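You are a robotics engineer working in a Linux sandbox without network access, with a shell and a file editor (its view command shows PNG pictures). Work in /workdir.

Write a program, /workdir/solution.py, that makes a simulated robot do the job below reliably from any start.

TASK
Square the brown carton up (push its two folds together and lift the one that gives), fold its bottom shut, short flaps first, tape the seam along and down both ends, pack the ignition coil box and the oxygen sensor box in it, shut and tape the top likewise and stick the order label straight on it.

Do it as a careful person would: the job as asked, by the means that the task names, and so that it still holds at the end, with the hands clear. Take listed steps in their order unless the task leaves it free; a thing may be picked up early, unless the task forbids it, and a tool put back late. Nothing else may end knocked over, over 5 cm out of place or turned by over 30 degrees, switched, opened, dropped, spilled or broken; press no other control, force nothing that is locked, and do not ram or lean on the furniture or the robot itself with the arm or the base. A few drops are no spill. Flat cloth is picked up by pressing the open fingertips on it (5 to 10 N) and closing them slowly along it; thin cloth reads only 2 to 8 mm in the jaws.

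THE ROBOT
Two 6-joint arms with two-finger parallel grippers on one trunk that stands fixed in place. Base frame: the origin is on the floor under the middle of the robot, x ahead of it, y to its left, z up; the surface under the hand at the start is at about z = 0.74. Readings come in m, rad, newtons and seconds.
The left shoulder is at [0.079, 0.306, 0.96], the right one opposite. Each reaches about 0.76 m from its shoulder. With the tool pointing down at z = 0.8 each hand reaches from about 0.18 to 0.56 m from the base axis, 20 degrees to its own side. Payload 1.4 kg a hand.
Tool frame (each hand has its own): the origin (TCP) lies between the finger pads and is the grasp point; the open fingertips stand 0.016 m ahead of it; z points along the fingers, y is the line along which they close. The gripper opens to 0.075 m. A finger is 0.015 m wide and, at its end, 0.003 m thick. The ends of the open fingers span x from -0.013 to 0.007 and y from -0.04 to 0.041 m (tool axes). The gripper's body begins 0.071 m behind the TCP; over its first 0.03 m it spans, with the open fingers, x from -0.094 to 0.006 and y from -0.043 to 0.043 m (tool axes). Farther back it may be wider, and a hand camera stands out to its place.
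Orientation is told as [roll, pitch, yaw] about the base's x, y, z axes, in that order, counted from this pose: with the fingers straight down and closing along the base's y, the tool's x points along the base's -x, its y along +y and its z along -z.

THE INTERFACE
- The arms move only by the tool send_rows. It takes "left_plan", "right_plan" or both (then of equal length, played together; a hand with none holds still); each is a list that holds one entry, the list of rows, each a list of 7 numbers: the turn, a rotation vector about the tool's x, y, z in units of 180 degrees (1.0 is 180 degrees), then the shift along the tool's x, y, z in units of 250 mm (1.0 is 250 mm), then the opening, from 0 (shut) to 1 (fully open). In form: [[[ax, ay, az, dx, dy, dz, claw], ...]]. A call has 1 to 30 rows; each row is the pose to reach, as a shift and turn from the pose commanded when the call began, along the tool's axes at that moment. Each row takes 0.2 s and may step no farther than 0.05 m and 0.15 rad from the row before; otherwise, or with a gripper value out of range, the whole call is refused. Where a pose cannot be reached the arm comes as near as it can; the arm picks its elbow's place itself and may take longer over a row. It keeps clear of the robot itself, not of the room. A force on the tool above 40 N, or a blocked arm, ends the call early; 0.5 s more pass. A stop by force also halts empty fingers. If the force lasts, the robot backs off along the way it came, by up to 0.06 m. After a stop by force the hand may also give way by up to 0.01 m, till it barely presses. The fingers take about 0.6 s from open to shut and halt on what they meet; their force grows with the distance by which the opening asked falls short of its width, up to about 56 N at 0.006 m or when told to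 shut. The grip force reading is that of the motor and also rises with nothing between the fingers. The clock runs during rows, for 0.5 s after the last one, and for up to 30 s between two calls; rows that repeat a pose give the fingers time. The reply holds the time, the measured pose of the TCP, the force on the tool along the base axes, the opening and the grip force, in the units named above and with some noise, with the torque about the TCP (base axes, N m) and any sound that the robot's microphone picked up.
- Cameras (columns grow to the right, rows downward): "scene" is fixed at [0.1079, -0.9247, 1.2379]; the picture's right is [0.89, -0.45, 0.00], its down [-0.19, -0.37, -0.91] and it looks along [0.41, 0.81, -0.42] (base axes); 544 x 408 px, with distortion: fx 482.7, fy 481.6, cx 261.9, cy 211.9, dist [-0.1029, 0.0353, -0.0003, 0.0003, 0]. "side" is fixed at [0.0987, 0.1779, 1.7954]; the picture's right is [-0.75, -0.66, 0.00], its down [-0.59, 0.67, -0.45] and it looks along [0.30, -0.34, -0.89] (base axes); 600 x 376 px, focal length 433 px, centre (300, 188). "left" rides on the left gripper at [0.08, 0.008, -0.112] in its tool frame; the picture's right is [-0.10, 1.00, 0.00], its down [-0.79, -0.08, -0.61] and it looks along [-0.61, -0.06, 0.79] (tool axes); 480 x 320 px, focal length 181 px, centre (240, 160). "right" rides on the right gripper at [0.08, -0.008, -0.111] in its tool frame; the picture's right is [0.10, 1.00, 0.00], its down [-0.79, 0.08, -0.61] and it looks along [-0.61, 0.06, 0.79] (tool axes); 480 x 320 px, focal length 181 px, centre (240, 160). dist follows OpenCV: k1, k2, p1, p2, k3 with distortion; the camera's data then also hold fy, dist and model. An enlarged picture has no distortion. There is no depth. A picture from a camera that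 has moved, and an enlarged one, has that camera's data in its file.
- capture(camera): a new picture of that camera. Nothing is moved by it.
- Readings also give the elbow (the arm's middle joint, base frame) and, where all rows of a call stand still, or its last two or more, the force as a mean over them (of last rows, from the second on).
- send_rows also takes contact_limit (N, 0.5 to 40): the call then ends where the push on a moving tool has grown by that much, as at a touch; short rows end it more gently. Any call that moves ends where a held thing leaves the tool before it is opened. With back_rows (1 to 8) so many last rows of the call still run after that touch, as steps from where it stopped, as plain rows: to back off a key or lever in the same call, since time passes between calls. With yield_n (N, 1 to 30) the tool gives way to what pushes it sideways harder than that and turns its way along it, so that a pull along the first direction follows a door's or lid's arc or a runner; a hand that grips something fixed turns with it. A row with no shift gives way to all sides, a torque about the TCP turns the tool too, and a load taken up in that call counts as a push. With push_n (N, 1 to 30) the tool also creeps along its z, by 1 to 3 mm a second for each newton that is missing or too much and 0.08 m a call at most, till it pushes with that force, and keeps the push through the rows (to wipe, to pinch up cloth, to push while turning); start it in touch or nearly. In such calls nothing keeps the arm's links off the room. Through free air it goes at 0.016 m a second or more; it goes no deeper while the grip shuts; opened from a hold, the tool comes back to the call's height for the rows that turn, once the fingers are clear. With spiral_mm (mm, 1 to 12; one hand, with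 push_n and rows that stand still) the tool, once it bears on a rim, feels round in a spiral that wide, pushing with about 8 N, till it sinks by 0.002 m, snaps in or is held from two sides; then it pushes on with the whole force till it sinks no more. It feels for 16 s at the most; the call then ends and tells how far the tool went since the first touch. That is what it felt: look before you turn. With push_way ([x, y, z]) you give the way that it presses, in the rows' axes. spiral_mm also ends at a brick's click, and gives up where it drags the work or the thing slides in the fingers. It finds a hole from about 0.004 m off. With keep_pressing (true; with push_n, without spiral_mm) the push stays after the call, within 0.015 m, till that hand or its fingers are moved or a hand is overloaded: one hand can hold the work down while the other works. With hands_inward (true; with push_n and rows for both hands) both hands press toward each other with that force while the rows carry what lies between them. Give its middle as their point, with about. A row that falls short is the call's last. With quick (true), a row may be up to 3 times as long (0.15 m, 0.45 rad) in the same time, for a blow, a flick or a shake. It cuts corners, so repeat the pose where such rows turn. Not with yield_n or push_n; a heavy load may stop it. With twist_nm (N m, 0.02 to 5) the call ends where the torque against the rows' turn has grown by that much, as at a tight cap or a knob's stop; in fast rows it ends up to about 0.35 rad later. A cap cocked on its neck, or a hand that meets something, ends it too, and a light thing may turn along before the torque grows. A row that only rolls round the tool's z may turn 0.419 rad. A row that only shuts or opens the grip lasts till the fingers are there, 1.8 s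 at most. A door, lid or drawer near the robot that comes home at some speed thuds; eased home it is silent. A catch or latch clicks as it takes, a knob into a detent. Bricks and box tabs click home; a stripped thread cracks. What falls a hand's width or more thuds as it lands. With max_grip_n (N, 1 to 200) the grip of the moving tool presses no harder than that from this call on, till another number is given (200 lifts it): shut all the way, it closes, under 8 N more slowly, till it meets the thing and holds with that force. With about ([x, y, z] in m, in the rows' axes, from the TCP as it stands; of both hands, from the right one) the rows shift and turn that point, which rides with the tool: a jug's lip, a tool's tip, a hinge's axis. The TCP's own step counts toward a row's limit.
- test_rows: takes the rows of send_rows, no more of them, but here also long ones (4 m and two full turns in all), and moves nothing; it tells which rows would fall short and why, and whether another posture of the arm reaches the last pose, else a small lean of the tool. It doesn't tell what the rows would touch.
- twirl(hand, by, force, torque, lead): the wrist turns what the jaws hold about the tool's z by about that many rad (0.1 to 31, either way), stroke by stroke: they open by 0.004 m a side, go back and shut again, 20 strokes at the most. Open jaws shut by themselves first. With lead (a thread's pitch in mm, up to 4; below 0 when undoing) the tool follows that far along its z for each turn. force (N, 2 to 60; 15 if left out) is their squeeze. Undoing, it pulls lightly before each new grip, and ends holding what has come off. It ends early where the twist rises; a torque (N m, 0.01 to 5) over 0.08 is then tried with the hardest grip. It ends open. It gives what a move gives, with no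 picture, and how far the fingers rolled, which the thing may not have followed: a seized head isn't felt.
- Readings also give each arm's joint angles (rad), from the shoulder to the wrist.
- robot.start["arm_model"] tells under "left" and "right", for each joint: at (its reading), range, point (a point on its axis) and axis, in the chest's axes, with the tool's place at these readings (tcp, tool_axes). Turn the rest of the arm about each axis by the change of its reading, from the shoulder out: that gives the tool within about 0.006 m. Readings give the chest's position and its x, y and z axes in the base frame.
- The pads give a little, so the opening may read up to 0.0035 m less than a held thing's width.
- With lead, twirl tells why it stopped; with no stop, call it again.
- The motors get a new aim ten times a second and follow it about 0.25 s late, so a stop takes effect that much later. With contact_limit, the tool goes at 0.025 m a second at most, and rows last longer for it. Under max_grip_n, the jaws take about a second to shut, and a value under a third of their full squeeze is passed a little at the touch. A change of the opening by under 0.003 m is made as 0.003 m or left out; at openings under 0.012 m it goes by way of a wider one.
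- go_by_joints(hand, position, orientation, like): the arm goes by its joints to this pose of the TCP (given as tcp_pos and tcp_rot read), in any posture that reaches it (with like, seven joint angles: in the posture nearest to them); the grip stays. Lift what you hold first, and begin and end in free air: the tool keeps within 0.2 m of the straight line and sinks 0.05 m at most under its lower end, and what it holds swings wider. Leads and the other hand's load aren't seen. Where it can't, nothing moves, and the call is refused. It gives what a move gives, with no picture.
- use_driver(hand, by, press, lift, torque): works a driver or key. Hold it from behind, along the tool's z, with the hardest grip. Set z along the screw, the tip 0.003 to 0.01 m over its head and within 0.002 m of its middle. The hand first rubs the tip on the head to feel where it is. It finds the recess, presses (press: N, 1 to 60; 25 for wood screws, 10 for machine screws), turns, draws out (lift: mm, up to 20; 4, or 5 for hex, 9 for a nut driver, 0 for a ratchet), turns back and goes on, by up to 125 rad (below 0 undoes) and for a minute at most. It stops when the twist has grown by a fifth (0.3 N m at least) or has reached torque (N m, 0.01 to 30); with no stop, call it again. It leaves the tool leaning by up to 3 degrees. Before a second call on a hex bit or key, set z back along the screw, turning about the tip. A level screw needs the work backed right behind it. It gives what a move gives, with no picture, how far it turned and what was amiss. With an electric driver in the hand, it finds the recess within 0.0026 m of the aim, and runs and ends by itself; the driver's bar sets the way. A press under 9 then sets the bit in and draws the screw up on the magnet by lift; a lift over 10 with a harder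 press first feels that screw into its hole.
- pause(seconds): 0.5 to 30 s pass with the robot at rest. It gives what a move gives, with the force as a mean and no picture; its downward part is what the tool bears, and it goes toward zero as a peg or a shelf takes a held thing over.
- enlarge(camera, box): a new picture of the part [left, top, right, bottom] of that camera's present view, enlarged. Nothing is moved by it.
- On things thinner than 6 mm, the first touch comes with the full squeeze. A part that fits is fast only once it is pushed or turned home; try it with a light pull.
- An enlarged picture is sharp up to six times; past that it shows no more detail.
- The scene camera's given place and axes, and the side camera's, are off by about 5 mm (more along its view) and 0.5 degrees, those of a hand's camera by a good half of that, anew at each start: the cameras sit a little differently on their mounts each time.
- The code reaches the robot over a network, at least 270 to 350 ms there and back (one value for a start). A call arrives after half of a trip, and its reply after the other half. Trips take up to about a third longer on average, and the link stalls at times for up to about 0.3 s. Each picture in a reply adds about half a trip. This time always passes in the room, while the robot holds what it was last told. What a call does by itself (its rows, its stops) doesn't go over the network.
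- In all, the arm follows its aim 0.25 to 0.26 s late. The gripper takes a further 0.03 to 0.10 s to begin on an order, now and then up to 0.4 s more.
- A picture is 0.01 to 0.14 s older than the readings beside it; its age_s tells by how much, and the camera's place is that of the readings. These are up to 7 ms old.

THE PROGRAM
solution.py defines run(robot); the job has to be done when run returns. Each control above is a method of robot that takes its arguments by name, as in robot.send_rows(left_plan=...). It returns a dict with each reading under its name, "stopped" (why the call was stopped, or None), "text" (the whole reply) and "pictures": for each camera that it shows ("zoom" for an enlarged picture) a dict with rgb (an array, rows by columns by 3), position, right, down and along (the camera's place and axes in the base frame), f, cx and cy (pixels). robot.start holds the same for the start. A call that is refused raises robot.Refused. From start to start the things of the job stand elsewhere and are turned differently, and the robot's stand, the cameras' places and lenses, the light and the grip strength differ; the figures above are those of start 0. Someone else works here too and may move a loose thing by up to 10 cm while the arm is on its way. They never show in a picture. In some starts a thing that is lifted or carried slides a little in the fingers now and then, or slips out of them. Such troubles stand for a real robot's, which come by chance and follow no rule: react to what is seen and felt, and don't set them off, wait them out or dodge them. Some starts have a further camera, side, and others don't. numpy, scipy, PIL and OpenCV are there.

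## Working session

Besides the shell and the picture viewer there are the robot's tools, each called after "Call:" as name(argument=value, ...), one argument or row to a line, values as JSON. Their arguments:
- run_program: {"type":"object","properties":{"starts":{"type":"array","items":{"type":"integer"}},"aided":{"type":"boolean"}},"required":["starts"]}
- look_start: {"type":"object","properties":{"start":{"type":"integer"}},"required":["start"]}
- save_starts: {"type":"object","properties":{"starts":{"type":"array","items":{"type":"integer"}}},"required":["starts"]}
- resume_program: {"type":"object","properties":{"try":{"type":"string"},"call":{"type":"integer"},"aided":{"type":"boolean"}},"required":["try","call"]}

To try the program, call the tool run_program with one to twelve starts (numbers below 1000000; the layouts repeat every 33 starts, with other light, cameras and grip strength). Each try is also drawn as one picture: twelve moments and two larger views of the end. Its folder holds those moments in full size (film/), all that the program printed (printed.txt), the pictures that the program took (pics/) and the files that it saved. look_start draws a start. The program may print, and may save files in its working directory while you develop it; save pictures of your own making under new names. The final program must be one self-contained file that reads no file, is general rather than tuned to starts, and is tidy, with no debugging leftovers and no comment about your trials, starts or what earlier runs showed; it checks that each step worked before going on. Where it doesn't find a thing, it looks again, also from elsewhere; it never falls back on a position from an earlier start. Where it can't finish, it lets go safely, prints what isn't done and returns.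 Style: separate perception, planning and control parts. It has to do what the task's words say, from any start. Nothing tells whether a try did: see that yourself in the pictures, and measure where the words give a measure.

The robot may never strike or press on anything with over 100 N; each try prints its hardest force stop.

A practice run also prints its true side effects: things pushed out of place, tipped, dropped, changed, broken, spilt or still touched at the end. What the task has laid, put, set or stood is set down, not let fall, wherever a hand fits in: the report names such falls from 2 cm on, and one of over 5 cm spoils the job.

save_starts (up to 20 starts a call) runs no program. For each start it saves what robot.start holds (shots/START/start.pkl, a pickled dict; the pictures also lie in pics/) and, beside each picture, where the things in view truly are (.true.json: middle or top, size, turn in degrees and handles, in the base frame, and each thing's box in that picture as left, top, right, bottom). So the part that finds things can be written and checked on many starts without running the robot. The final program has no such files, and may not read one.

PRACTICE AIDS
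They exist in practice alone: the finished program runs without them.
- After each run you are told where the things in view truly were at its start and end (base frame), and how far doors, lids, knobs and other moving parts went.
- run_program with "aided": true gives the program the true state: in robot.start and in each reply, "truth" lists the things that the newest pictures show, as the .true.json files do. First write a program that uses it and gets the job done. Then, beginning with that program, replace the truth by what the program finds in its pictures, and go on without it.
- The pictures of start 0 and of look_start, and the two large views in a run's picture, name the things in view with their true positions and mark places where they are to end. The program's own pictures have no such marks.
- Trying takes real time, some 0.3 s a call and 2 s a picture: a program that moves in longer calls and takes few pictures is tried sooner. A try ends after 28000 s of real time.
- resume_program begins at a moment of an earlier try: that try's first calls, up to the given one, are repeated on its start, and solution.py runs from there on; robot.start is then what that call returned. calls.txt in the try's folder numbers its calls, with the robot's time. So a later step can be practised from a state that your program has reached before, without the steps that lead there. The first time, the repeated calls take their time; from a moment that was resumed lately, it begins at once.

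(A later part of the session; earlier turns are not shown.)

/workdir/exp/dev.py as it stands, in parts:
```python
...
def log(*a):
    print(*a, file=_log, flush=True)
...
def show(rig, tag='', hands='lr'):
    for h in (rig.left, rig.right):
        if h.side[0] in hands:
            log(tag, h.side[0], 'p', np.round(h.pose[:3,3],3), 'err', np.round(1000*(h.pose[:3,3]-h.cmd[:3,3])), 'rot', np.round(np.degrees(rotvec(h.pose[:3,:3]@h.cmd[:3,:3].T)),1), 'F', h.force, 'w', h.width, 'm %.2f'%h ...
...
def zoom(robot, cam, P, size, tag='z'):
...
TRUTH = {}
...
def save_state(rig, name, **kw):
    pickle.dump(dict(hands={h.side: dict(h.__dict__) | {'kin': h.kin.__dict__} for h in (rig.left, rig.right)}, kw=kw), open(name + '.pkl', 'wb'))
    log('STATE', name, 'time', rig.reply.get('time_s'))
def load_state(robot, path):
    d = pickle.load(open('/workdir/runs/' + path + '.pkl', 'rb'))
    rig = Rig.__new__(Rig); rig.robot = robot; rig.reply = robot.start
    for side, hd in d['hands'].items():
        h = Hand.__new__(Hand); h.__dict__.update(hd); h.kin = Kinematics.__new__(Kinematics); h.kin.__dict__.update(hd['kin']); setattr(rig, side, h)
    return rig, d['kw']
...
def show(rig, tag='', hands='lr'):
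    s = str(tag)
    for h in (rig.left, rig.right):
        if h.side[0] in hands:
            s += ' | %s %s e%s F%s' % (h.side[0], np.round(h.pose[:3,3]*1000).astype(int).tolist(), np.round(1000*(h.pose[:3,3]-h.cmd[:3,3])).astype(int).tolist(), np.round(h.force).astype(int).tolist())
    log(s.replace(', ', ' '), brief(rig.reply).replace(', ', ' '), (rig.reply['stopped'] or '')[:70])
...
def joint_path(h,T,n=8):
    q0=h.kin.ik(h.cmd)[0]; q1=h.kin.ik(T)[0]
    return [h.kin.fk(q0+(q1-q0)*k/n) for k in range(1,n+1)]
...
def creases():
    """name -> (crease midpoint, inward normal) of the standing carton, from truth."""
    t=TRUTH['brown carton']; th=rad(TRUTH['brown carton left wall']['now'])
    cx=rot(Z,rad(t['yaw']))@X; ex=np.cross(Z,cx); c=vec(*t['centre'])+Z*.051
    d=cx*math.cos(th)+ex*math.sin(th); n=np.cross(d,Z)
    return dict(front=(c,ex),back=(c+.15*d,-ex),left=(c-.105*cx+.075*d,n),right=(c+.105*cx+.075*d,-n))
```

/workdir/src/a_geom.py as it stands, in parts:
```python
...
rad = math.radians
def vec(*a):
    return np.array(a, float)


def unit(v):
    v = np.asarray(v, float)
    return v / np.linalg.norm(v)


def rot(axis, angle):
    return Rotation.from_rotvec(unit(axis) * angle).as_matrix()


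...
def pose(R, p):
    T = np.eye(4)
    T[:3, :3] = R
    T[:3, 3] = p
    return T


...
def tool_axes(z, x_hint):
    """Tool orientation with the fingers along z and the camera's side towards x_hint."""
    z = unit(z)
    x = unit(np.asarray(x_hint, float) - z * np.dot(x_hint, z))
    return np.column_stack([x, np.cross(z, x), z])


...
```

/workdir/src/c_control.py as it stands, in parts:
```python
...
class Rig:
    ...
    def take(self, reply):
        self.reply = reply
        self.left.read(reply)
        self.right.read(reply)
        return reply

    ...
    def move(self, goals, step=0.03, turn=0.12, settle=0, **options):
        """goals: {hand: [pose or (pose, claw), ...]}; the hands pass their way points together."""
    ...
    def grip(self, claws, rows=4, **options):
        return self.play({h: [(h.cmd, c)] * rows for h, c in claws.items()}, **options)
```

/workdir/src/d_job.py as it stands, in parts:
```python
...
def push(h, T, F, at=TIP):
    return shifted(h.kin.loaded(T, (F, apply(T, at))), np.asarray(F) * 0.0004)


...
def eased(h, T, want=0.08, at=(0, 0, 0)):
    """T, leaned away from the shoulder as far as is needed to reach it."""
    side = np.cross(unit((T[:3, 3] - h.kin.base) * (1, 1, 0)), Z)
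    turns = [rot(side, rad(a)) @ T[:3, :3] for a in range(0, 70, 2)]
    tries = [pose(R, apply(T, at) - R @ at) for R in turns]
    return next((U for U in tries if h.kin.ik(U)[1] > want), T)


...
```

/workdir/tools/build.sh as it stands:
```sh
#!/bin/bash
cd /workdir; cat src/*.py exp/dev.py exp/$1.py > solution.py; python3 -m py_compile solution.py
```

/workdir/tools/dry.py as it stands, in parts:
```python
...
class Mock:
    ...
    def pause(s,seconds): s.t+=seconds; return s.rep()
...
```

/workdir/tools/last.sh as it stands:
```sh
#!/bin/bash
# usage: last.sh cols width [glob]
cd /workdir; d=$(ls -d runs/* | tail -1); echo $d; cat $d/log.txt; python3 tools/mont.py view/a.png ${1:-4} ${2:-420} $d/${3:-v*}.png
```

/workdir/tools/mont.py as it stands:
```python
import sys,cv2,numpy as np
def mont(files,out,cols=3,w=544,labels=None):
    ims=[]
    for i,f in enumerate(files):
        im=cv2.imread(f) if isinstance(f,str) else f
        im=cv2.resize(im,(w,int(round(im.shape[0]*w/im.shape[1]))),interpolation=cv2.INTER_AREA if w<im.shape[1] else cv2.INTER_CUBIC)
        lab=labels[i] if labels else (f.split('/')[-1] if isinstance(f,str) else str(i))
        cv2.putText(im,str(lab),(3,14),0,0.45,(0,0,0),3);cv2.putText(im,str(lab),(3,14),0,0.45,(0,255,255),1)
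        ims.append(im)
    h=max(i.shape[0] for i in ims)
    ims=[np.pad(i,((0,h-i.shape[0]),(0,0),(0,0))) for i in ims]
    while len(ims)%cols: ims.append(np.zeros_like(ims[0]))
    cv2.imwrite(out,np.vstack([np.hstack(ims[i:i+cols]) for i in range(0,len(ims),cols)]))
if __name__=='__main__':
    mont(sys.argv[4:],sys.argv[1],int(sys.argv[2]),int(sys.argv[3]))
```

Call:
resume_program(
  try="033_start13",
  call=44,
  aided=true,
)

```text
start 13: the program ran to its end; ended at 190 s after 53 calls; force stops 0; side effects: wj carton right bottom is still touched; picture: runs/034_start13/film.png
truly, at the start (base frame, m): brown carton middle [0.407, -0.147, 0.742], turned -106.0 degrees; ignition coil box middle [0.535, 0.071, 0.762], turned -91.0 degrees; brown carton inside top [0.364, -0.134, 0.818], turned -106.0 degrees; oxygen sensor box middle [0.316, 0.153, 0.76], turned 83.0 degrees; order label middle [0.425, 0.237, 0.815], turned -83.0 degrees; brown carton front bottom flap middle [0.322, -0.122, 0.742], turned to 0.0 degrees (shut 90.0, open 0.0); brown carton left bottom flap middle [0.334, -0.094, 0.748], turned to 0.0 degrees (shut 90.0, open 0.0); brown carton left wall middle [0.416, -0.118, 0.748], turned to 2.0 degrees (shut 90.0, open 0.0); brown carton back wall middle [0.365, -0.291, 0.751], turned to 178.0 degrees (shut 90.0, open 0.0); brown carton back bottom flap middle [0.28, -0.266, 0.751], turned to 0.0 degrees (shut 90.0, open 0.0); brown carton front top flap middle [0.492, -0.172, 0.742], turned to 0.0 degrees (shut 90.0, open 0.0); brown carton left top flap middle [0.497, -0.142, 0.748], turned to 0.0 degrees (shut 90.0, open 0.0); brown carton back top flap middle [0.45, -0.316, 0.751], turned to 0.0 degrees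 (shut 90.0, open 0.0); label feeder middle [0.458, 0.241, 0.777], turned -83.0 degrees; red tape gun middle [0.473, -0.476, 0.769], turned -15.0 degrees; leaflet middle [0.723, -0.099, 0.873], turned -89.0 degrees
truly, at the end (base frame, m): brown carton middle [0.34, -0.159, 0.866], turned -73.0 degrees; ignition coil box middle [0.319, 0.307, 0.762], turned -92.0 degrees; brown carton inside top [0.413, -0.136, 0.911], turned -73.0 degrees; oxygen sensor box middle [0.316, 0.153, 0.76], turned 83.0 degrees; order label middle [0.425, 0.237, 0.815], turned -83.0 degrees; brown carton right bottom flap middle [0.436, -0.205, 0.923], turned to 75.8 degrees (shut 90.0, open 0.0); brown carton front bottom flap middle [0.34, -0.159, 0.955], turned to -0.1 degrees (shut 90.0, open 0.0); brown carton back bottom flap middle [0.489, -0.119, 0.955], turned to -1.4 degrees (shut 90.0, open 0.0); brown carton right wall middle [0.446, -0.241, 0.866], turned to 87.7 degrees (shut 90.0, open 0.0); brown carton back wall middle [0.488, -0.119, 0.866], turned to 92.3 degrees (shut 90.0, open 0.0); brown carton left bottom flap middle [0.382, -0.037, 0.951], turned to 0.0 degrees (shut 90.0, open 0.0); brown carton left wall middle [0.382, -0.037, 0.866], turned to 87.7 degrees (shut 90.0, open 0.0); brown carton right top flap middle [0.446, -0.241, 0.782], turned to 0.0 degrees (shut 90.0, open 0.0); brown carton front top flap middle [0.34, -0.159, 0.778], turned to 0.5 degrees (shut 90.0, open 0.0); brown carton back top flap middle [0.487, -0.119, 0.778], turned to 1.2 degrees (shut 90.0, open 0.0); label feeder middle [0.458, 0.241, 0.777], turned -83.0 degrees
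truly, parts that move: brown carton front bottom flap turns from 90 (shut) to 0 (open) degrees: 0 at the start, -0.2 to 0.2 on the way, -0.1 at the end; brown carton left bottom flap turns from 90 (shut) to 0 (open) degrees: 0 at the start, 0 to 0 on the way, 0 at the end; brown carton left wall turns from 90 (shut) to 0 (open) degrees: 2 at the start, 2 to 87.7 on the way, 87.7 at the end; brown carton back wall turns from 90 (shut) to 0 (open) degrees: 178 at the start, 92.3 to 178 on the way, 92.3 at the end; brown carton back bottom flap turns from 90 (shut) to 0 (open) degrees: 0 at the start, -11.5 to 5.9 on the way, -1.4 at the end; brown carton front top flap turns from 90 (shut) to 0 (open) degrees: 0 at the start, 0 to 1.3 on the way, 0.5 at the end; brown carton left top flap turns from 90 (shut) to 0 (open) degrees: 0 at the start, 0 to 1 on the way, 1 at the end; brown carton back top flap turns from 90 (shut) to 0 (open) degrees: 0 at the start, 0 to 12.3 on the way, 1.2 at the end
```

```bash
cd /workdir && tools/last.sh 4 320 | cut -c1-170 | sed 's/C=.*t90//' | grep -v "^      M"; grep "^      M" runs/034_start13/log.txt | tr '\n' ';' | sed 's/  */ /g'
```

```text
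runs/034_start13
pre | r [417 -234 962] e[1 1 0] F[2 0 1]   bbf=1 ftf=1 lw=76 
grip | r [417 -235 962] e[0 0 0] F[0 0 0]   bbf=1 ftf=1 lw=76 
5 | r [415 -230 962] e[6 1 10] F[2 0 5]   bbf=1 ftf=1 lw=76 rbf=4 
10 | r [413 -226 961] e[5 1 10] F[0 -2 2]   ftf=1 lw=76 rbf=9 
15 | r [412 -222 960] e[4 0 10] F[-1 -2 3]   ftf=1 lw=77 rbf=13 
  open | r [413 -224 962] e[-2 -1 1] F[-1 0 0]   ftf=1 lw=77 
20 | r [412 -219 959] e[5 -1 10] F[2 -1 3]   bbf=-2 ftf=1 lw=76 rbf=18 
25 | r [411 -214 958] e[3 0 10] F[-1 -2 2]   bbf=-3 ftf=1 lw=76 rbf=23 
30 | r [411 -209 956] e[3 1 11] F[0 0 3]   bbf=-4 btf=1 ftf=1 lw=77 rbf=27 
  open | r [411 -211 959] e[-2 1 3] F[1 1 0]   bbf=-1 btf=1 ftf=1 lw=77 rbf=10 
35 | r [410 -207 952] e[3 -1 9] F[0 -2 3]   bbf=-5 btf=1 lw=77 rbf=32 
40 | r [409 -204 950] e[2 -1 10] F[0 -2 2]   bbf=-6 btf=1 lw=78 rbf=37 
45 | r [409 -201 947] e[1 -1 10] F[-3 -2 2]   bbf=-8 btf=1 lw=78 rbf=42 
  open | r [409 -203 950] e[-2 0 1] F[-1 -1 0]   bbf=-1 btf=2 lw=80 rbf=19 
50 | r [409 -199 941] e[1 -3 8] F[-2 -2 1]   bbf=-5 btf=2 lw=83 rbf=48 
55 | r [408 -197 938] e[1 -3 9] F[-2 -1 2]   bbf=-6 btf=2 lw=83 rbf=52 
60 | r [407 -194 937] e[0 -1 11] F[-1 -4 4]   bbf=-5 btf=2 lw=84 rbf=56 
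  open | r [410 -196 944] e[0 0 4] F[0 0 0]   bbf=-1 btf=2 lw=84 rbf=28 
  off | r [400 -141 990] e[0 -3 4] F[-1 -3 0]   bbf=-1 btf=2 lw=84 rbf=28 
STATE bent time 157.7
28 | r [425 -194 984] e[0 -6 11] F[0 -1 2]   bbf=-2 btf=1 lw=84 rbf=45 
43 | r [422 -182 978] e[0 -5 12] F[1 -1 4]   bbf=-3 btf=1 lw=85 rbf=51 
59 | r [420 -175 969] e[-2 -7 14] F[1 -1 4]   bbf=-3 btf=1 lw=85 rbf=59 
74 | r [418 -168 956] e[-4 -5 13] F[-2 -1 2]   bbf=-2 btf=1 lw=87 rbf=70 
90 | r [418 -165 946] e[-4 -3 18] F[-3 -2 5]   bbf=-2 btf=2 lw=87 rbf=78 
  rest | r [425 -196 984] e[-2 4 -2] F[-1 1 1]   bbf=-2 btf=1 lw=86 rbf=46 
50 | r [421 -177 970] e[0 -4 8] F[0 -1 2]   bbf=-2 btf=1 lw=86 rbf=59 
66 | r [419 -170 958] e[-2 -5 9] F[0 -2 1]   bbf=-2 btf=1 lw=87 rbf=68 
82 | r [418 -166 947] e[-3 -4 12] F[-1 -1 2]   bbf=-2 btf=1 lw=87 rbf=77 
98 | r [422 -165 943] e[-1 -2 24] F[-5 -1 6]   bbf=-1 btf=4 lw=87 rbf=79 
115 | r [432 -164 938] e[9 5 34] F[0 0 11]  C=[0.348 -0.158 0.867] y-72 t91 bbf=1 btf=10 lw=88 rbf=84 
  rest | r [424 -178 974] e[1 2 0] F[3 3 2]   bbf=-2 btf=2 lw=87 rbf=57 
75 | r [421 -166 951] e[-1 -3 9] F[-2 -2 2]   bbf=-2 btf=2 lw=87 rbf=74 
91 | r [422 -164 945] e[0 -2 18] F[-3 -2 4]   bbf=-1 btf=3 lw=87 rbf=78 
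107 | r [430 -163 941] e[7 3 30] F[-2 0 11]   btf=8 lw=87 rbf=81 
123 | r [441 -162 933] e[18 13 37] F[0 1 12]  C=[0.354 -0.155 0.871] y-72 t92 bbf=2 btf=11 lw=87 rbf=88 
140 | r [453 -162 925] e[27 24 41] F[1 4 14]  C=[0.365 -0.152 0.877] y-72 t95 bbf=3 btf=12 ltf=1 lw=87 rbf=97 
  rest | r [422 -168 950] e[1 -2 -3] F[2 0 1]   bbf=-1 btf=1 lw=88 rbf=76 
 M [0.03, 0.25, -0.01] [ 0.5 -2.4 0.5]; M [0.08, 0.11, 0.04] [ 0.7 -2.2 0.2]; M [0.15, 0.25, 0.02] [ 0.9 -2. 0.4]; M [0.22, 0.28, 0.06] [ 0.9 -2.4 -0.2]; M [0.25, 0.05, 0.06] [ 1. -2.1 -0.1]; M [0.25, 0.13, -0.02] [ 0.9 -2. -0. ]; M [0.28, 0.21, 0.04] [ 0.6 -1.8 -0.2]; M [0.26, 0.14, 0.07] [ 0.7 -1.6 -0.1]; M [0.33, 0.06, 0.15] [ 0.4 -1.5 -0.1]; M [0.18, 0.02, 0.06] [-0.2 -1.1 -0. ]; M [0.26, 0.1, 0.06] [-0.1 -1. 0.3]; M [0.75, 0.32, 0.2] [ 1.1 -0.4 0.1];
```

View /workdir/view/a.png

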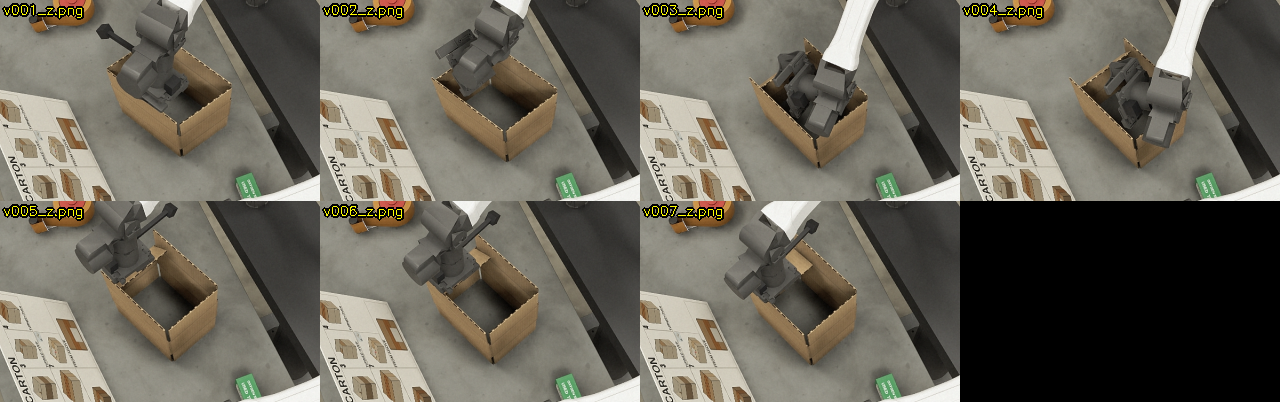

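```bash
cd /workdir
cat >> exp/dev.py <<'E'
def held(H,n,a,cam,r=.045,s=.035,lean=0):
    u=Z*math.cos(rad(a))+n*math.sin(rad(a))
    return pose(tool_axes(-u-cam*math.tan(rad(lean)),cam),H+u*r+cam*s)
def flaps():
    return ' '.join('%s=%.0f'%(''.join(w[0] for w in n.split()[2:]),x['now']) for n,x in sorted(TRUTH.items()) if 'now' in x and abs(x['now'])>1.5 and n not in ('brown carton back wall','brown carton right wall'))
E
cat > exp/e13.py <<'E'
def ramp(h,H,n,a,lam,F,r,c=(-.003,0,.016),up=0,yaw=0):
    u=Z*math.cos(rad(a))+n*math.sin(rad(a)); out=Z*math.sin(rad(a))-n*math.cos(rad(a))
    p=H+u*r+out*.004+Z*up
    o=tool_axes(-Z-n*math.tan(rad(lam)),rot(Z,rad(yaw))@-n)
    return push(h,eased(h,pose(o,p-o@c),.1,c),F,c)
def run(robot):
    rig,kw=load_state(robot,'033_start13/stood'); L,R=rig.left,rig.right
    look=lambda: zoom(robot,'side',(.42,-.15,.85),0.5)
    look(); R.claw=0
    for side,yaw in (('right',0),('left',-10)):
        H,n=creases()[side]; H=H-Z*.004
        c=vec(-.02,0,-.001)
        rig.move({R:joint_path(R,ramp(R,H,n,0,20,0*Z,.075,c,.05,yaw))+[ramp(R,H,n,0,20,0*Z,.075,c,.012,yaw)]}); show(rig,'pre','r')
        for a in (0,10,20,35,50,65):
            rig.move({R:[ramp(R,H,n,a,20,-4*Z+n,.075,c,0,yaw)]},step=.008); show(rig,a,'r')
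        look()
        H,n=creases()[side]; H=H-Z*.004
        for a,lam in ((80,15),(95,8),(110,0),(125,0),(140,0),(150,0)):
            out=Z*math.sin(rad(a))-n*math.cos(rad(a))
            rig.move({R:[ramp(R,H,n,a,lam,-5*unit(out+Z),.055,yaw=yaw)]},step=.008); show(rig,a,'r')
        look()
        if side=='left': rig.take(robot.pause(seconds=5)); show(rig,'held','r')
        rig.move({R:[ramp(R,H,n,a,0,0*Z,.055,yaw=yaw) for a in (125,100,80)]+[ramp(R,H,n,80,10,0*Z,.055,up=.08,yaw=yaw)]},step=.012); show(rig,'  rest','r')
        rig.take(robot.pause(seconds=5)); show(rig,'  rest 5s','r')
    look(); save_state(rig,'short')
    H,n=creases()['back']; cam=np.cross(Z,n)
    R.claw=.6
    G=lambda a,r=.05: held(H,n,a,cam,r,.0,0)
    rig.move({R:joint_path(R,eased(R,G(10,.12)))+[G(10)]}); show(rig,'pre','r')
    rig.grip({R:0},rows=4,max_grip_n=200); show(rig,'grip','r')
    for a in (15,20,30,40,50):
        rig.move({R:[push(R,G(a),-3*Z)]},step=.008,turn=.06); show(rig,a,'r'); log('      M',rig.reply['right_moment'])
    look()
E
tools/build.sh e13 && python3 tools/dry.py 13 033_start13/stood | tail -8
```

```text
call ['44']
dry ok 47 calls 86 s
```

Call:
resume_program(
  try="033_start13",
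  call=44,
  aided=true,
)

```text
start 13: the program ran to its end; ended at 206 s after 48 calls; force stops 0; side effects: wj carton back bottom is still touched; picture: runs/035_start13/film.png
truly, at the start (base frame, m): brown carton middle [0.407, -0.147, 0.742], turned -106.0 degrees; ignition coil box middle [0.535, 0.071, 0.762], turned -91.0 degrees; brown carton inside top [0.364, -0.134, 0.818], turned -106.0 degrees; oxygen sensor box middle [0.316, 0.153, 0.76], turned 83.0 degrees; order label middle [0.425, 0.237, 0.815], turned -83.0 degrees; brown carton front bottom flap middle [0.322, -0.122, 0.742], turned to 0.0 degrees (shut 90.0, open 0.0); brown carton left bottom flap middle [0.334, -0.094, 0.748], turned to 0.0 degrees (shut 90.0, open 0.0); brown carton left wall middle [0.416, -0.118, 0.748], turned to 2.0 degrees (shut 90.0, open 0.0); brown carton back wall middle [0.365, -0.291, 0.751], turned to 178.0 degrees (shut 90.0, open 0.0); brown carton back bottom flap middle [0.28, -0.266, 0.751], turned to 0.0 degrees (shut 90.0, open 0.0); brown carton front top flap middle [0.492, -0.172, 0.742], turned to 0.0 degrees (shut 90.0, open 0.0); brown carton left top flap middle [0.497, -0.142, 0.748], turned to 0.0 degrees (shut 90.0, open 0.0); brown carton back top flap middle [0.45, -0.316, 0.751], turned to 0.0 degrees (shut 90.0, open 0.0); label feeder middle [0.458, 0.241, 0.777], turned -83.0 degrees; red tape gun middle [0.473, -0.476, 0.769], turned -15.0 degrees; leaflet middle [0.723, -0.099, 0.873], turned -89.0 degrees
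truly, at the end (base frame, m): brown carton middle [0.307, -0.192, 0.865], turned -76.0 degrees; ignition coil box middle [0.319, 0.307, 0.762], turned -92.0 degrees; brown carton inside top [0.381, -0.174, 0.91], turned -76.0 degrees; oxygen sensor box middle [0.316, 0.153, 0.76], turned 83.0 degrees; order label middle [0.425, 0.237, 0.815], turned -83.0 degrees; brown carton back bottom flap middle [0.453, -0.156, 0.955], turned to 3.5 degrees (shut 90.0, open 0.0); brown carton back wall middle [0.456, -0.155, 0.866], turned to 89.9 degrees (shut 90.0, open 0.0); brown carton left bottom flap middle [0.362, -0.095, 0.941], turned to 42.1 degrees (shut 90.0, open 0.0); brown carton right bottom flap middle [0.401, -0.256, 0.943], turned to 36.5 degrees (shut 90.0, open 0.0); brown carton front bottom flap middle [0.305, -0.193, 0.953], turned to -1.3 degrees (shut 90.0, open 0.0); brown carton right wall middle [0.407, -0.278, 0.866], turned to 90.0 degrees (shut 90.0, open 0.0); brown carton left wall middle [0.356, -0.07, 0.866], turned to 90.0 degrees (shut 90.0, open 0.0); brown carton back top flap middle [0.456, -0.155, 0.778], turned to 1.8 degrees (shut 90.0, open 0.0); label feeder middle [0.458, 0.241, 0.777], turned -83.0 degrees; brown carton right top flap middle [0.408, -0.277, 0.781], turned to 1.5 degrees (shut 90.0, open 0.0); brown carton left top flap middle [0.357, -0.069, 0.781], turned to -0.7 degrees (shut 90.0, open 0.0)
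truly, parts that move: brown carton front bottom flap turns from 90 (shut) to 0 (open) degrees: 0 at the start, -1.9 to 0.2 on the way, -1.3 at the end; brown carton left bottom flap turns from 90 (shut) to 0 (open) degrees: 0 at the start, -0.5 to 73.9 on the way, 42.1 at the end; brown carton left wall turns from 90 (shut) to 0 (open) degrees: 2 at the start, 2 to 90 on the way, 90 at the end; brown carton back wall turns from 90 (shut) to 0 (open) degrees: 178 at the start, 89.9 to 178 on the way, 89.9 at the end; brown carton back bottom flap turns from 90 (shut) to 0 (open) degrees: 0 at the start, -6.1 to 3.5 on the way, 3.5 at the end; brown carton front top flap turns from 90 (shut) to 0 (open) degrees: 0 at the start, -2.9 to 1.3 on the way, 0.3 at the end; brown carton left top flap turns from 90 (shut) to 0 (open) degrees: 0 at the start, -0.7 to 1 on the way, -0.7 at the end; brown carton back top flap turns from 90 (shut) to 0 (open) degrees: 0 at the start, 0 to 4.8 on the way, 1.8 at the end
```

```bash
cd /workdir && tools/last.sh 3 400 | cut -c1-170
```

```text
runs/035_start13
pre | r [436 -253 1014] e[1 2 8] F[0 0 1]  C=[0.315 -0.149 0.866] y-66 t90 bbf=1 ftf=1 lw=76 
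0 | r [434 -249 997] e[1 -3 18] F[-1 0 4]  C=[0.315 -0.149 0.866] y-66 t90 bbf=1 ftf=1 lw=76 
10 | r [432 -242 997] e[2 -8 18] F[-1 -2 4]  C=[0.315 -0.149 0.866] y-66 t90 bbf=1 ftf=1 lw=76 rbf=4 
20 | r [431 -233 996] e[2 -13 20] F[1 -2 5]  C=[0.315 -0.149 0.866] y-66 t90 ftf=1 lw=76 rbf=9 
35 | r [429 -221 993] e[3 -18 25] F[-2 -4 6]  C=[0.315 -0.149 0.866] y-66 t90 bbf=-2 ftf=1 lw=76 rbf=18 
50 | r [426 -204 985] e[3 -16 30] F[-1 -1 7]  C=[0.315 -0.149 0.866] y-66 t90 bbf=-6 ftf=1 lw=76 rbf=32 
65 | r [423 -189 972] e[2 -12 32] F[-2 0 7]  C=[0.326 -0.146 0.866] y-72 t90 bbf=-5 btf=1 ftf=1 lw=83 rbf=48 
80 | r [421 -179 945] e[3 -8 19] F[-2 -2 4]  C=[0.324 -0.114 0.866] y-74 t90 bbf=-2 btf=1 ftf=1 lw=86 rbf=57 
95 | r [422 -184 930] e[4 -7 16] F[2 1 7]  C=[0.321 -0.097 0.866] y-75 t90 bbf=-2 btf=1 ftf=1 lw=86 rbf=55 
110 | r [424 -188 928] e[5 -2 28] F[0 1 12]  C=[0.321 -0.097 0.866] y-75 t90 bbf=-2 btf=1 ftf=1 lw=86 rbf=48 
125 | r [426 -199 927] e[7 -3 39] F[1 0 16]  C=[0.324 -0.106 0.873] y-75 t90 bbf=-2 btf=2 lw=86 rbf=52 
140 | r [432 -223 922] e[11 -15 44] F[0 -2 17]  C=[0.33 -0.127 0.886] y-75 t89 bbf=-2 btf=2 ftf=-1 lw=86 rbf=65 
150 | r [435 -238 917] e[13 -21 44] F[0 -4 15]  C=[0.334 -0.141 0.893] y-76 t89 bbf=-2 btf=2 ftf=-1 lw=87 rbf=73 
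  rest | r [419 -180 1019] e[-1 1 -4] F[-2 -2 -2]  C=[0.323 -0.091 0.866] y-76 t90 bbf=-2 btf=1 ltf=1 lw=86 rbf=37 
  rest 5s | r [419 -180 1019] e[-1 1 -3] F[1 0 0]  C=[0.323 -0.091 0.866] y-76 t90 bbf=-2 btf=1 ltf=1 lw=86 rbf=37 
pre | r [363 47 1003] e[2 2 -3] F[4 2 1]  C=[0.323 -0.091 0.866] y-76 t90 bbf=-2 btf=2 ltf=1 lw=85 rbf=37 
0 | r [363 47 1001] e[4 13 27] F[0 1 7]  C=[0.322 -0.089 0.868] y-76 t90 bbf=-2 btf=1 ltf=1 lw=85 rbf=37 
10 | r [365 38 1001] e[3 18 28] F[1 2 8]  C=[0.322 -0.091 0.866] y-76 t90 bbf=-2 btf=1 lbf=3 ltf=1 lw=85 rbf=37 
20 | r [367 29 1000] e[1 20 29] F[0 2 6]  C=[0.322 -0.091 0.866] y-76 t90 bbf=-2 btf=1 lbf=10 ltf=1 lw=85 rbf=37 
35 | r [372 10 994] e[1 18 30] F[0 1 8]  C=[0.323 -0.091 0.866] y-76 t90 bbf=-2 btf=1 lbf=26 ltf=1 lw=85 rbf=37 
50 | r [376 -14 975] e[1 10 23] F[0 0 5]  C=[0.323 -0.091 0.866] y-76 t90 bbf=-2 btf=1 fbf=-2 lbf=50 ltf=1 lw=85 rbf=37 
65 | r [379 -23 955] e[2 12 19] F[0 1 6]  C=[0.324 -0.111 0.866] y-76 t90 bbf=-1 btf=1 fbf=-2 lbf=59 ltf=1 lw=86 rbf=36 
80 | r [381 -45 940] e[4 17 17] F[-1 3 5]  C=[0.332 -0.158 0.866] y-76 t90 bbf=-1 btf=1 fbf=-2 lbf=58 ltf=1 lw=86 rbf=36 
95 | r [379 -46 931] e[4 12 20] F[-2 1 4]  C=[0.335 -0.172 0.866] y-75 t90 bbf=-1 btf=1 fbf=-2 lbf=54 ltf=1 lw=86 rbf=36 
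110 | r [377 -40 929] e[6 8 30] F[-2 -3 10]  C=[0.335 -0.172 0.867] y-75 t90 bbf=-1 btf=2 fbf=-2 lbf=47 ltf=1 lw=86 rbf=36 
125 | r [377 -27 928] e[8 12 41] F[-3 0 13]  C=[0.336 -0.161 0.875] y-75 t90 bbf=-1 btf=3 fbf=-2 ftf=-2 lbf=53 ltf=1 lw=86 rbf=36 
140 | r [373 0 922] e[6 26 45] F[-4 0 14]  C=[0.331 -0.136 0.888] y-76 t91 bbf=-1 btf=4 fbf=-2 ftf=-3 lbf=67 ltf=1 lw=87 rbf=36 
150 | r [370 14 917] e[6 30 45] F[-3 2 12]  C=[0.33 -0.123 0.894] y-75 t91 bbf=-1 btf=5 fbf=-2 ftf=-3 lbf=74 ltf=1 lw=87 rbf=36 
held | r [370 14 917] e[6 30 45] F[-2 2 11]  C=[0.33 -0.123 0.894] y-75 t91 bbf=-1 btf=5 fbf=-2 ftf=-3 lbf=74 ltf=1 lw=87 rbf=36 
  rest | r [380 -47 1015] e[-1 1 -8] F[0 0 -1]  C=[0.334 -0.174 0.866] y-75 t90 bbf=-1 btf=1 fbf=-2 lbf=42 ltf=1 lw=86 rbf=36 
  rest 5s | r [380 -48 1015] e[-1 1 -8] F[-1 -1 0]  C=[0.334 -0.174 0.866] y-75 t90 bbf=-1 btf=1 fbf=-2 lbf=42 ltf=1 lw=86 rbf=36 
STATE short time 187.1
pre | r [472 -145 974] e[-1 3 8] F[0 -1 1]  C=[0.334 -0.174 0.866] y-75 t90 bbf=-2 btf=1 fbf=-2 lbf=42 ltf=1 lw=86 rbf=36 
grip | r [464 -148 976] e[-9 -1 10] F[-1 2 7]  C=[0.319 -0.187 0.866] y-76 t89 bbf=3 btf=1 fbf=-1 lbf=42 ltf=1 lw=90 rbf=36 
15 | r [448 -153 977] e[-14 -3 24] F[0 4 13]  C=[0.305 -0.191 0.864] y-76 t87 bbf=3 btf=1 fbf=-1 lbf=42 ltf=1 lw=90 rbf=36 
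      M [-0.68, 1.42, -0.4]
20 | r [434 -158 979] e[-22 -7 29] F[0 4 19]  C=[0.295 -0.195 0.862] y-76 t86 bbf=3 btf=1 fbf=-1 lbf=42 ltf=-1 lw=90 rbf=36 rtf=2 
      M [-0.69, 2.18, -0.4]
30 | r [436 -158 980] e[-11 -3 36] F[-3 3 20]  C=[0.295 -0.195 0.862] y-76 t86 bbf=3 btf=1 fbf=-1 lbf=42 ltf=-1 lw=90 rbf=36 rtf=2 
      M [-0.79, 2.94, -0.62]
40 | r [441 -156 977] e[3 2 41] F[-2 2 20]  C=[0.298 -0.195 0.862] y-76 t88 bbf=3 btf=1 fbf=-1 lbf=42 ltf=-1 lw=90 rbf=36 rtf=2 
      M [-0.49, 2.94, -0.44]
50 | r [448 -154 980] e[15 6 53] F[-2 1 21]  C=[0.307 -0.192 0.865] y-76 t89 bbf=4 btf=2 fbf=-1 lbf=42 ltf=-1 lw=90 rbf=36 rtf=2 
      M [-0.55, 3.45, -0.29]
```

View /workdir/view/a.png

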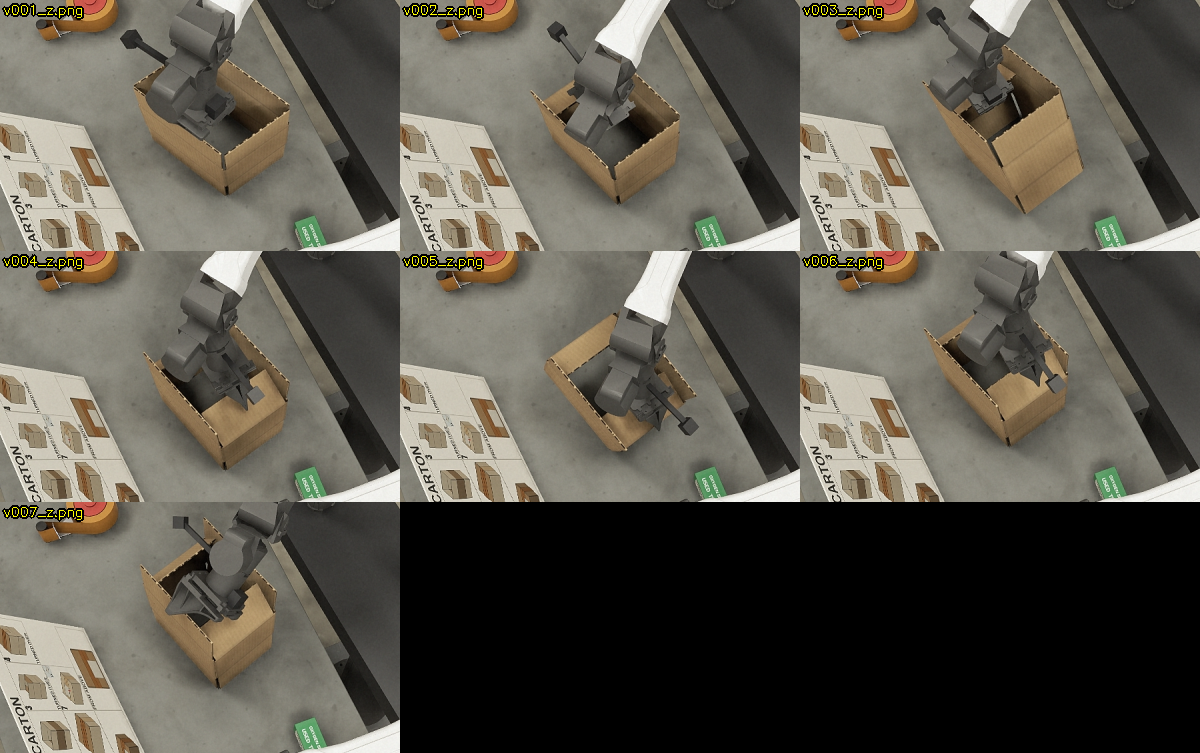

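```bash
cd /workdir
cat > exp/e13.py <<'E'
def ramp(h,H,n,a,lam,F,r,c=(-.003,0,.016),up=0,yaw=0):
    u=Z*math.cos(rad(a))+n*math.sin(rad(a)); out=Z*math.sin(rad(a))-n*math.cos(rad(a))
    p=H+u*r+out*.004+Z*up
    o=tool_axes(-Z-n*math.tan(rad(lam)),rot(Z,rad(yaw))@-n)
    return push(h,eased(h,pose(o,p-o@c),.1,c),F,c)
def run(robot):
    rig,kw=load_state(robot,'033_start13/stood'); L,R=rig.left,rig.right
    look=lambda: zoom(robot,'side',(.42,-.15,.85),0.5)
    look(); R.claw=0
    for side,yaw in (('right',0),('left',-10)):
        H,n=creases()[side]; H=H-Z*.004+n*.002
        c=vec(-.017,0,.002)
        rig.move({R:joint_path(R,ramp(R,H,n,0,20,0*Z,.075,c,.05,yaw))+[ramp(R,H,n,0,20,0*Z,.075,c,.012,yaw)]}); show(rig,'pre','r')
        for a,lam,f in ((0,20,0),(15,20,2),(30,22,2),(45,25,1),(60,30,0),(75,30,0)):
            rig.move({R:[ramp(R,H,n,a,lam,-7*Z+n*f,.075,c,0,yaw)]},step=.008); show(rig,a,'r')
        H,n=creases()[side]; H=H-Z*.004+n*.002
        def tip(a,lam,F,up=0): return ramp(R,H,n,a,lam,F,.056,up=up,yaw=yaw)
        for a,lam,f in ((85,20,0),(95,10,0),(110,0,0),(120,0,1),(130,0,2),(140,0,3)):
            rig.move({R:[tip(a,lam,-8*Z-n*f)]},step=.008); show(rig,a,'r')
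        look()
        for hold in (0,10,30) if side=='right' else (10,):
            if hold: rig.move({R:[tip(a,0,-8*Z-n*f) for a,f in ((90,0),(110,0),(120,1),(130,2),(140,3))]},step=.008); rig.take(robot.pause(seconds=hold)); show(rig,'held %d'%hold,'r')
            rig.move({R:[tip(a,0,-3*Z) for a in (125,105)]+[tip(85,0,0*Z),tip(85,0,0*Z,.035)]},step=.012); show(rig,'  rest','r')
        rig.move({R:[tip(85,15,0*Z,.09)]}); rig.take(robot.pause(seconds=5)); show(rig,'  rest 5s','r')
    look(); save_state(rig,'short')
    H,n=creases()['back']; cam=np.cross(Z,n)
    R.claw=.6
    G=lambda a,r=.05: held(H,n,a,cam,r,.0,0)
    rig.move({R:joint_path(R,eased(R,G(10,.12)))+[G(10)]}); show(rig,'pre','r')
    rig.grip({R:0},rows=4,max_grip_n=200); show(rig,'grip','r')
    for a in (15,20,30,40):
        rig.move({R:[push(R,G(a),-3*Z)]},step=.008,turn=.06); show(rig,a,'r'); log('      M',rig.reply['right_moment'])
    look()
E
tools/build.sh e13 && python3 tools/dry.py 13 033_start13/stood | tail -8
```

```text
call ['44']
dry ok 53 calls 150 s
```

Call:
resume_program(
  try="033_start13",
  call=44,
  aided=true,
)

```text
start 13: the program ran to its end; ended at 271 s after 54 calls; force stops 0; side effects: wj carton back bottom is still touched; picture: runs/036_start13/film.png
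truly, at the start (base frame, m): brown carton middle [0.407, -0.147, 0.742], turned -106.0 degrees; ignition coil box middle [0.535, 0.071, 0.762], turned -91.0 degrees; brown carton inside top [0.364, -0.134, 0.818], turned -106.0 degrees; oxygen sensor box middle [0.316, 0.153, 0.76], turned 83.0 degrees; order label middle [0.425, 0.237, 0.815], turned -83.0 degrees; brown carton front bottom flap middle [0.322, -0.122, 0.742], turned to 0.0 degrees (shut 90.0, open 0.0); brown carton left bottom flap middle [0.334, -0.094, 0.748], turned to 0.0 degrees (shut 90.0, open 0.0); brown carton left wall middle [0.416, -0.118, 0.748], turned to 2.0 degrees (shut 90.0, open 0.0); brown carton back wall middle [0.365, -0.291, 0.751], turned to 178.0 degrees (shut 90.0, open 0.0); brown carton back bottom flap middle [0.28, -0.266, 0.751], turned to 0.0 degrees (shut 90.0, open 0.0); brown carton front top flap middle [0.492, -0.172, 0.742], turned to 0.0 degrees (shut 90.0, open 0.0); brown carton left top flap middle [0.497, -0.142, 0.748], turned to 0.0 degrees (shut 90.0, open 0.0); brown carton back top flap middle [0.45, -0.316, 0.751], turned to 0.0 degrees (shut 90.0, open 0.0); label feeder middle [0.458, 0.241, 0.777], turned -83.0 degrees; red tape gun middle [0.473, -0.476, 0.769], turned -15.0 degrees; leaflet middle [0.723, -0.099, 0.873], turned -89.0 degrees
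truly, at the end (base frame, m): brown carton middle [0.328, -0.163, 0.866], turned -81.0 degrees; ignition coil box middle [0.319, 0.307, 0.762], turned -92.0 degrees; brown carton inside top [0.404, -0.152, 0.911], turned -81.0 degrees; oxygen sensor box middle [0.316, 0.153, 0.76], turned 83.0 degrees; order label middle [0.425, 0.237, 0.815], turned -83.0 degrees; brown carton back bottom flap middle [0.457, -0.15, 0.947], turned to 39.3 degrees (shut 90.0, open 0.0); brown carton right bottom flap middle [0.416, -0.223, 0.914], turned to 88.5 degrees (shut 90.0, open 0.0); brown carton left bottom flap middle [0.392, -0.087, 0.918], turned to 82.9 degrees (shut 90.0, open 0.0); brown carton back wall middle [0.48, -0.147, 0.866], turned to 92.6 degrees (shut 90.0, open 0.0); brown carton front bottom flap middle [0.327, -0.163, 0.955], turned to -0.7 degrees (shut 90.0, open 0.0); brown carton right wall middle [0.42, -0.261, 0.866], turned to 87.4 degrees (shut 90.0, open 0.0); brown carton left wall middle [0.388, -0.049, 0.866], turned to 87.4 degrees (shut 90.0, open 0.0); brown carton back top flap middle [0.477, -0.147, 0.778], turned to 5.4 degrees (shut 90.0, open 0.0); label feeder middle [0.458, 0.241, 0.777], turned -83.0 degrees; brown carton left top flap middle [0.388, -0.05, 0.781], turned to 1.0 degrees (shut 90.0, open 0.0); brown carton front top flap middle [0.327, -0.163, 0.778], turned to -0.2 degrees (shut 90.0, open 0.0)
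truly, parts that move: brown carton front bottom flap turns from 90 (shut) to 0 (open) degrees: 0 at the start, -0.7 to 0.2 on the way, -0.7 at the end; brown carton left bottom flap turns from 90 (shut) to 0 (open) degrees: 0 at the start, -0.5 to 137.8 on the way, 82.9 at the end; brown carton left wall turns from 90 (shut) to 0 (open) degrees: 2 at the start, 2 to 88.1 on the way, 87.4 at the end; brown carton back wall turns from 90 (shut) to 0 (open) degrees: 178 at the start, 91.9 to 178 on the way, 92.6 at the end; brown carton back bottom flap turns from 90 (shut) to 0 (open) degrees: 0 at the start, -6.3 to 39.3 on the way, 39.3 at the end; brown carton front top flap turns from 90 (shut) to 0 (open) degrees: 0 at the start, -0.2 to 1.3 on the way, -0.2 at the end; brown carton left top flap turns from 90 (shut) to 0 (open) degrees: 0 at the start, 0 to 1 on the way, 1 at the end; brown carton back top flap turns from 90 (shut) to 0 (open) degrees: 0 at the start, 0 to 5.4 on the way, 5.4 at the end
```

```bash
cd /workdir && tools/last.sh 3 400 | cut -c1-170 | sed 's/ [a-z]tf=-\?[12]\b//g'
```

```text
runs/036_start13
pre | r [434 -248 1013] e[0 1 5] F[0 0 0]  C=[0.315 -0.149 0.866] y-66 t90 bbf=1 lw=76 
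0 | r [433 -247 998] e[3 -5 26] F[-1 0 7]  C=[0.315 -0.15 0.867] y-66 t90 bbf=1 lw=76 rbf=-1 
15 | r [430 -229 998] e[4 -15 30] F[0 -3 8]  C=[0.315 -0.149 0.866] y-66 t90 lw=76 rbf=9 
30 | r [427 -214 994] e[4 -19 33] F[1 -3 7]  C=[0.316 -0.149 0.866] y-66 t90 bbf=-3 lw=76 rbf=20 
45 | r [424 -199 988] e[4 -16 36] F[-2 -2 9]  C=[0.316 -0.149 0.866] y-66 t90 bbf=-6 lw=76 rbf=33 
60 | r [420 -178 958] e[2 -5 20] F[0 1 4]  C=[0.334 -0.149 0.866] y-76 t90 bbf=-2 lw=86 rbf=65 
75 | r [418 -177 942] e[1 -12 22] F[-2 -2 5]  C=[0.329 -0.131 0.866] y-76 t90 bbf=-2 lw=87 rbf=71 
85 | r [416 -166 929] e[4 -16 19] F[-2 -2 6]  C=[0.326 -0.12 0.866] y-76 t90 bbf=-2 lw=87 rbf=94 
95 | r [417 -169 923] e[6 -14 19] F[2 1 8]  C=[0.326 -0.12 0.866] y-76 t90 bbf=-2 lw=87 rbf=104 
110 | r [418 -172 913] e[8 -7 22] F[2 1 7]  C=[0.326 -0.12 0.866] y-76 t90 bbf=-2 lw=87 rbf=128 
120 | r [416 -172 898] e[6 2 16] F[-1 -1 4]  C=[0.327 -0.128 0.866] y-76 t90 bbf=-2 lw=87 rbf=134 
130 | r [416 -181 886] e[6 4 12] F[0 1 3]  C=[0.329 -0.145 0.866] y-75 t90 bbf=-2 lw=86 rbf=136 
140 | r [416 -191 878] e[4 5 10] F[-1 1 2]  C=[0.331 -0.159 0.866] y-76 t90 bbf=-2 lw=86 rbf=138 
  rest | r [418 -166 971] e[0 0 -2] F[0 -1 -1]  C=[0.332 -0.163 0.866] y-76 t90 bbf=-2 lw=87 rbf=78 
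held 10 | r [412 -192 873] e[1 4 5] F[0 1 1]  C=[0.336 -0.18 0.866] y-78 t90 bbf=-1 lw=87 rbf=78 
  rest | r [418 -166 968] e[0 0 -5] F[0 -1 -2]  C=[0.336 -0.18 0.866] y-78 t90 bbf=-1 lw=87 rbf=78 
held 30 | r [413 -194 873] e[1 3 5] F[-1 0 0]  C=[0.337 -0.181 0.866] y-78 t90 bbf=-1 lw=87 rbf=78 
  rest | r [418 -168 969] e[0 -2 -4] F[0 0 -2]  C=[0.337 -0.181 0.866] y-78 t90 bbf=-1 lw=87 rbf=78 
  rest 5s | r [415 -163 1024] e[1 -1 -4] F[1 0 0]  C=[0.337 -0.181 0.866] y-78 t90 bbf=-1 lw=87 rbf=78 
pre | r [390 -49 1004] e[0 0 -3] F[3 2 1]  C=[0.337 -0.181 0.866] y-78 t90 bbf=-1 lw=87 rbf=78 
0 | r [389 -45 1001] e[5 15 33] F[2 0 10]  C=[0.337 -0.179 0.868] y-78 t90 bbf=-1 lw=87 rbf=78 
15 | r [392 -67 999] e[4 20 35] F[0 2 11]  C=[0.337 -0.181 0.866] y-78 t90 bbf=-1 lbf=12 lw=87 rbf=78 
30 | r [396 -93 988] e[4 13 29] F[-1 0 6]  C=[0.337 -0.181 0.866] y-78 t90 bbf=-1 lbf=34 lw=87 rbf=78 
45 | r [399 -112 967] e[5 6 18] F[0 1 4]  C=[0.337 -0.182 0.866] y-78 t90 bbf=-1 lbf=56 lw=87 rbf=78 
60 | r [397 -118 954] e[1 9 18] F[1 2 5]  C=[0.337 -0.186 0.866] y-78 t90 bbf=-1 lbf=66 lw=87 rbf=78 
75 | r [399 -122 944] e[2 14 25] F[-2 2 6]  C=[0.339 -0.201 0.866] y-78 t90 bbf=-1 lbf=70 lw=87 rbf=78 
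85 | r [398 -144 928] e[5 15 18] F[1 2 4]  C=[0.34 -0.222 0.866] y-78 t90 bbf=-1 lbf=95 lw=87 rbf=78 
95 | r [397 -140 920] e[5 14 18] F[-1 1 5]  C=[0.339 -0.223 0.866] y-78 t90 bbf=-1 lbf=107 lw=87 rbf=78 
110 | r [398 -137 912] e[7 10 22] F[-1 0 6]  C=[0.339 -0.223 0.866] y-78 t90 bbf=-1 lbf=124 lw=87 rbf=78 
120 | r [396 -136 898] e[8 3 16] F[0 0 4]  C=[0.337 -0.215 0.866] y-78 t90 bbf=-1 lbf=133 lw=87 rbf=78 
130 | r [393 -129 886] e[6 0 12] F[1 -2 4]  C=[0.333 -0.199 0.866] y-78 t90 bbf=-1 lbf=135 lw=87 rbf=78 
140 | r [389 -122 877] e[4 -4 9] F[-1 -2 2]  C=[0.331 -0.188 0.866] y-78 t90 bbf=-1 lbf=138 lw=87 rbf=82 
held 10 | r [392 -124 884] e[7 -6 15] F[-1 -2 4]  C=[0.327 -0.16 0.866] y-80 t90 bbf=-1 lbf=80 lw=87 rbf=88 
  rest | r [400 -140 969] e[-1 -1 -4] F[-1 0 -1]  C=[0.326 -0.165 0.866] y-81 t90 bbf=-1 lbf=78 lw=87 rbf=88 
  rest 5s | r [400 -145 1025] e[0 -1 -3] F[0 0 -1]  C=[0.326 -0.165 0.866] y-81 t90 bbf=-1 lbf=78 lw=87 rbf=88 
STATE short time 253.4
pre | r [476 -148 985] e[10 1 19] F[-2 0 0]  C=[0.319 -0.166 0.866] y-81 t90 bbf=-1 lbf=78 lw=87 rbf=87 
grip | r [468 -150 974] e[1 0 8] F[1 0 1]  C=[0.322 -0.163 0.866] y-82 t90 bbf=9 lbf=78 lw=88 rbf=87 
15 | r [463 -150 973] e[7 1 20] F[0 1 8]  C=[0.322 -0.164 0.866] y-82 t90 bbf=14 lbf=78 lw=88 rbf=87 
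      M [-0.1, 0.21, -0.05]
20 | r [458 -151 972] e[8 1 21] F[1 2 8]  C=[0.322 -0.164 0.866] y-82 t90 bbf=19 lbf=78 lw=88 rbf=87 
      M [-0.19, 0.23, -0.12]
30 | r [448 -153 972] e[8 2 28] F[1 3 9]  C=[0.319 -0.165 0.867] y-81 t89 bbf=25 lbf=79 lw=88 rbf=87 
      M [-0.42, 0.98, -0.31]
40 | r [446 -153 965] e[14 4 27] F[0 2 7]  C=[0.328 -0.163 0.866] y-81 t90 bbf=39 btf=5 fbf=-1 lbf=83 lw=87 rbf=88 
      M [-0.22, 0.2, -0.17]
```

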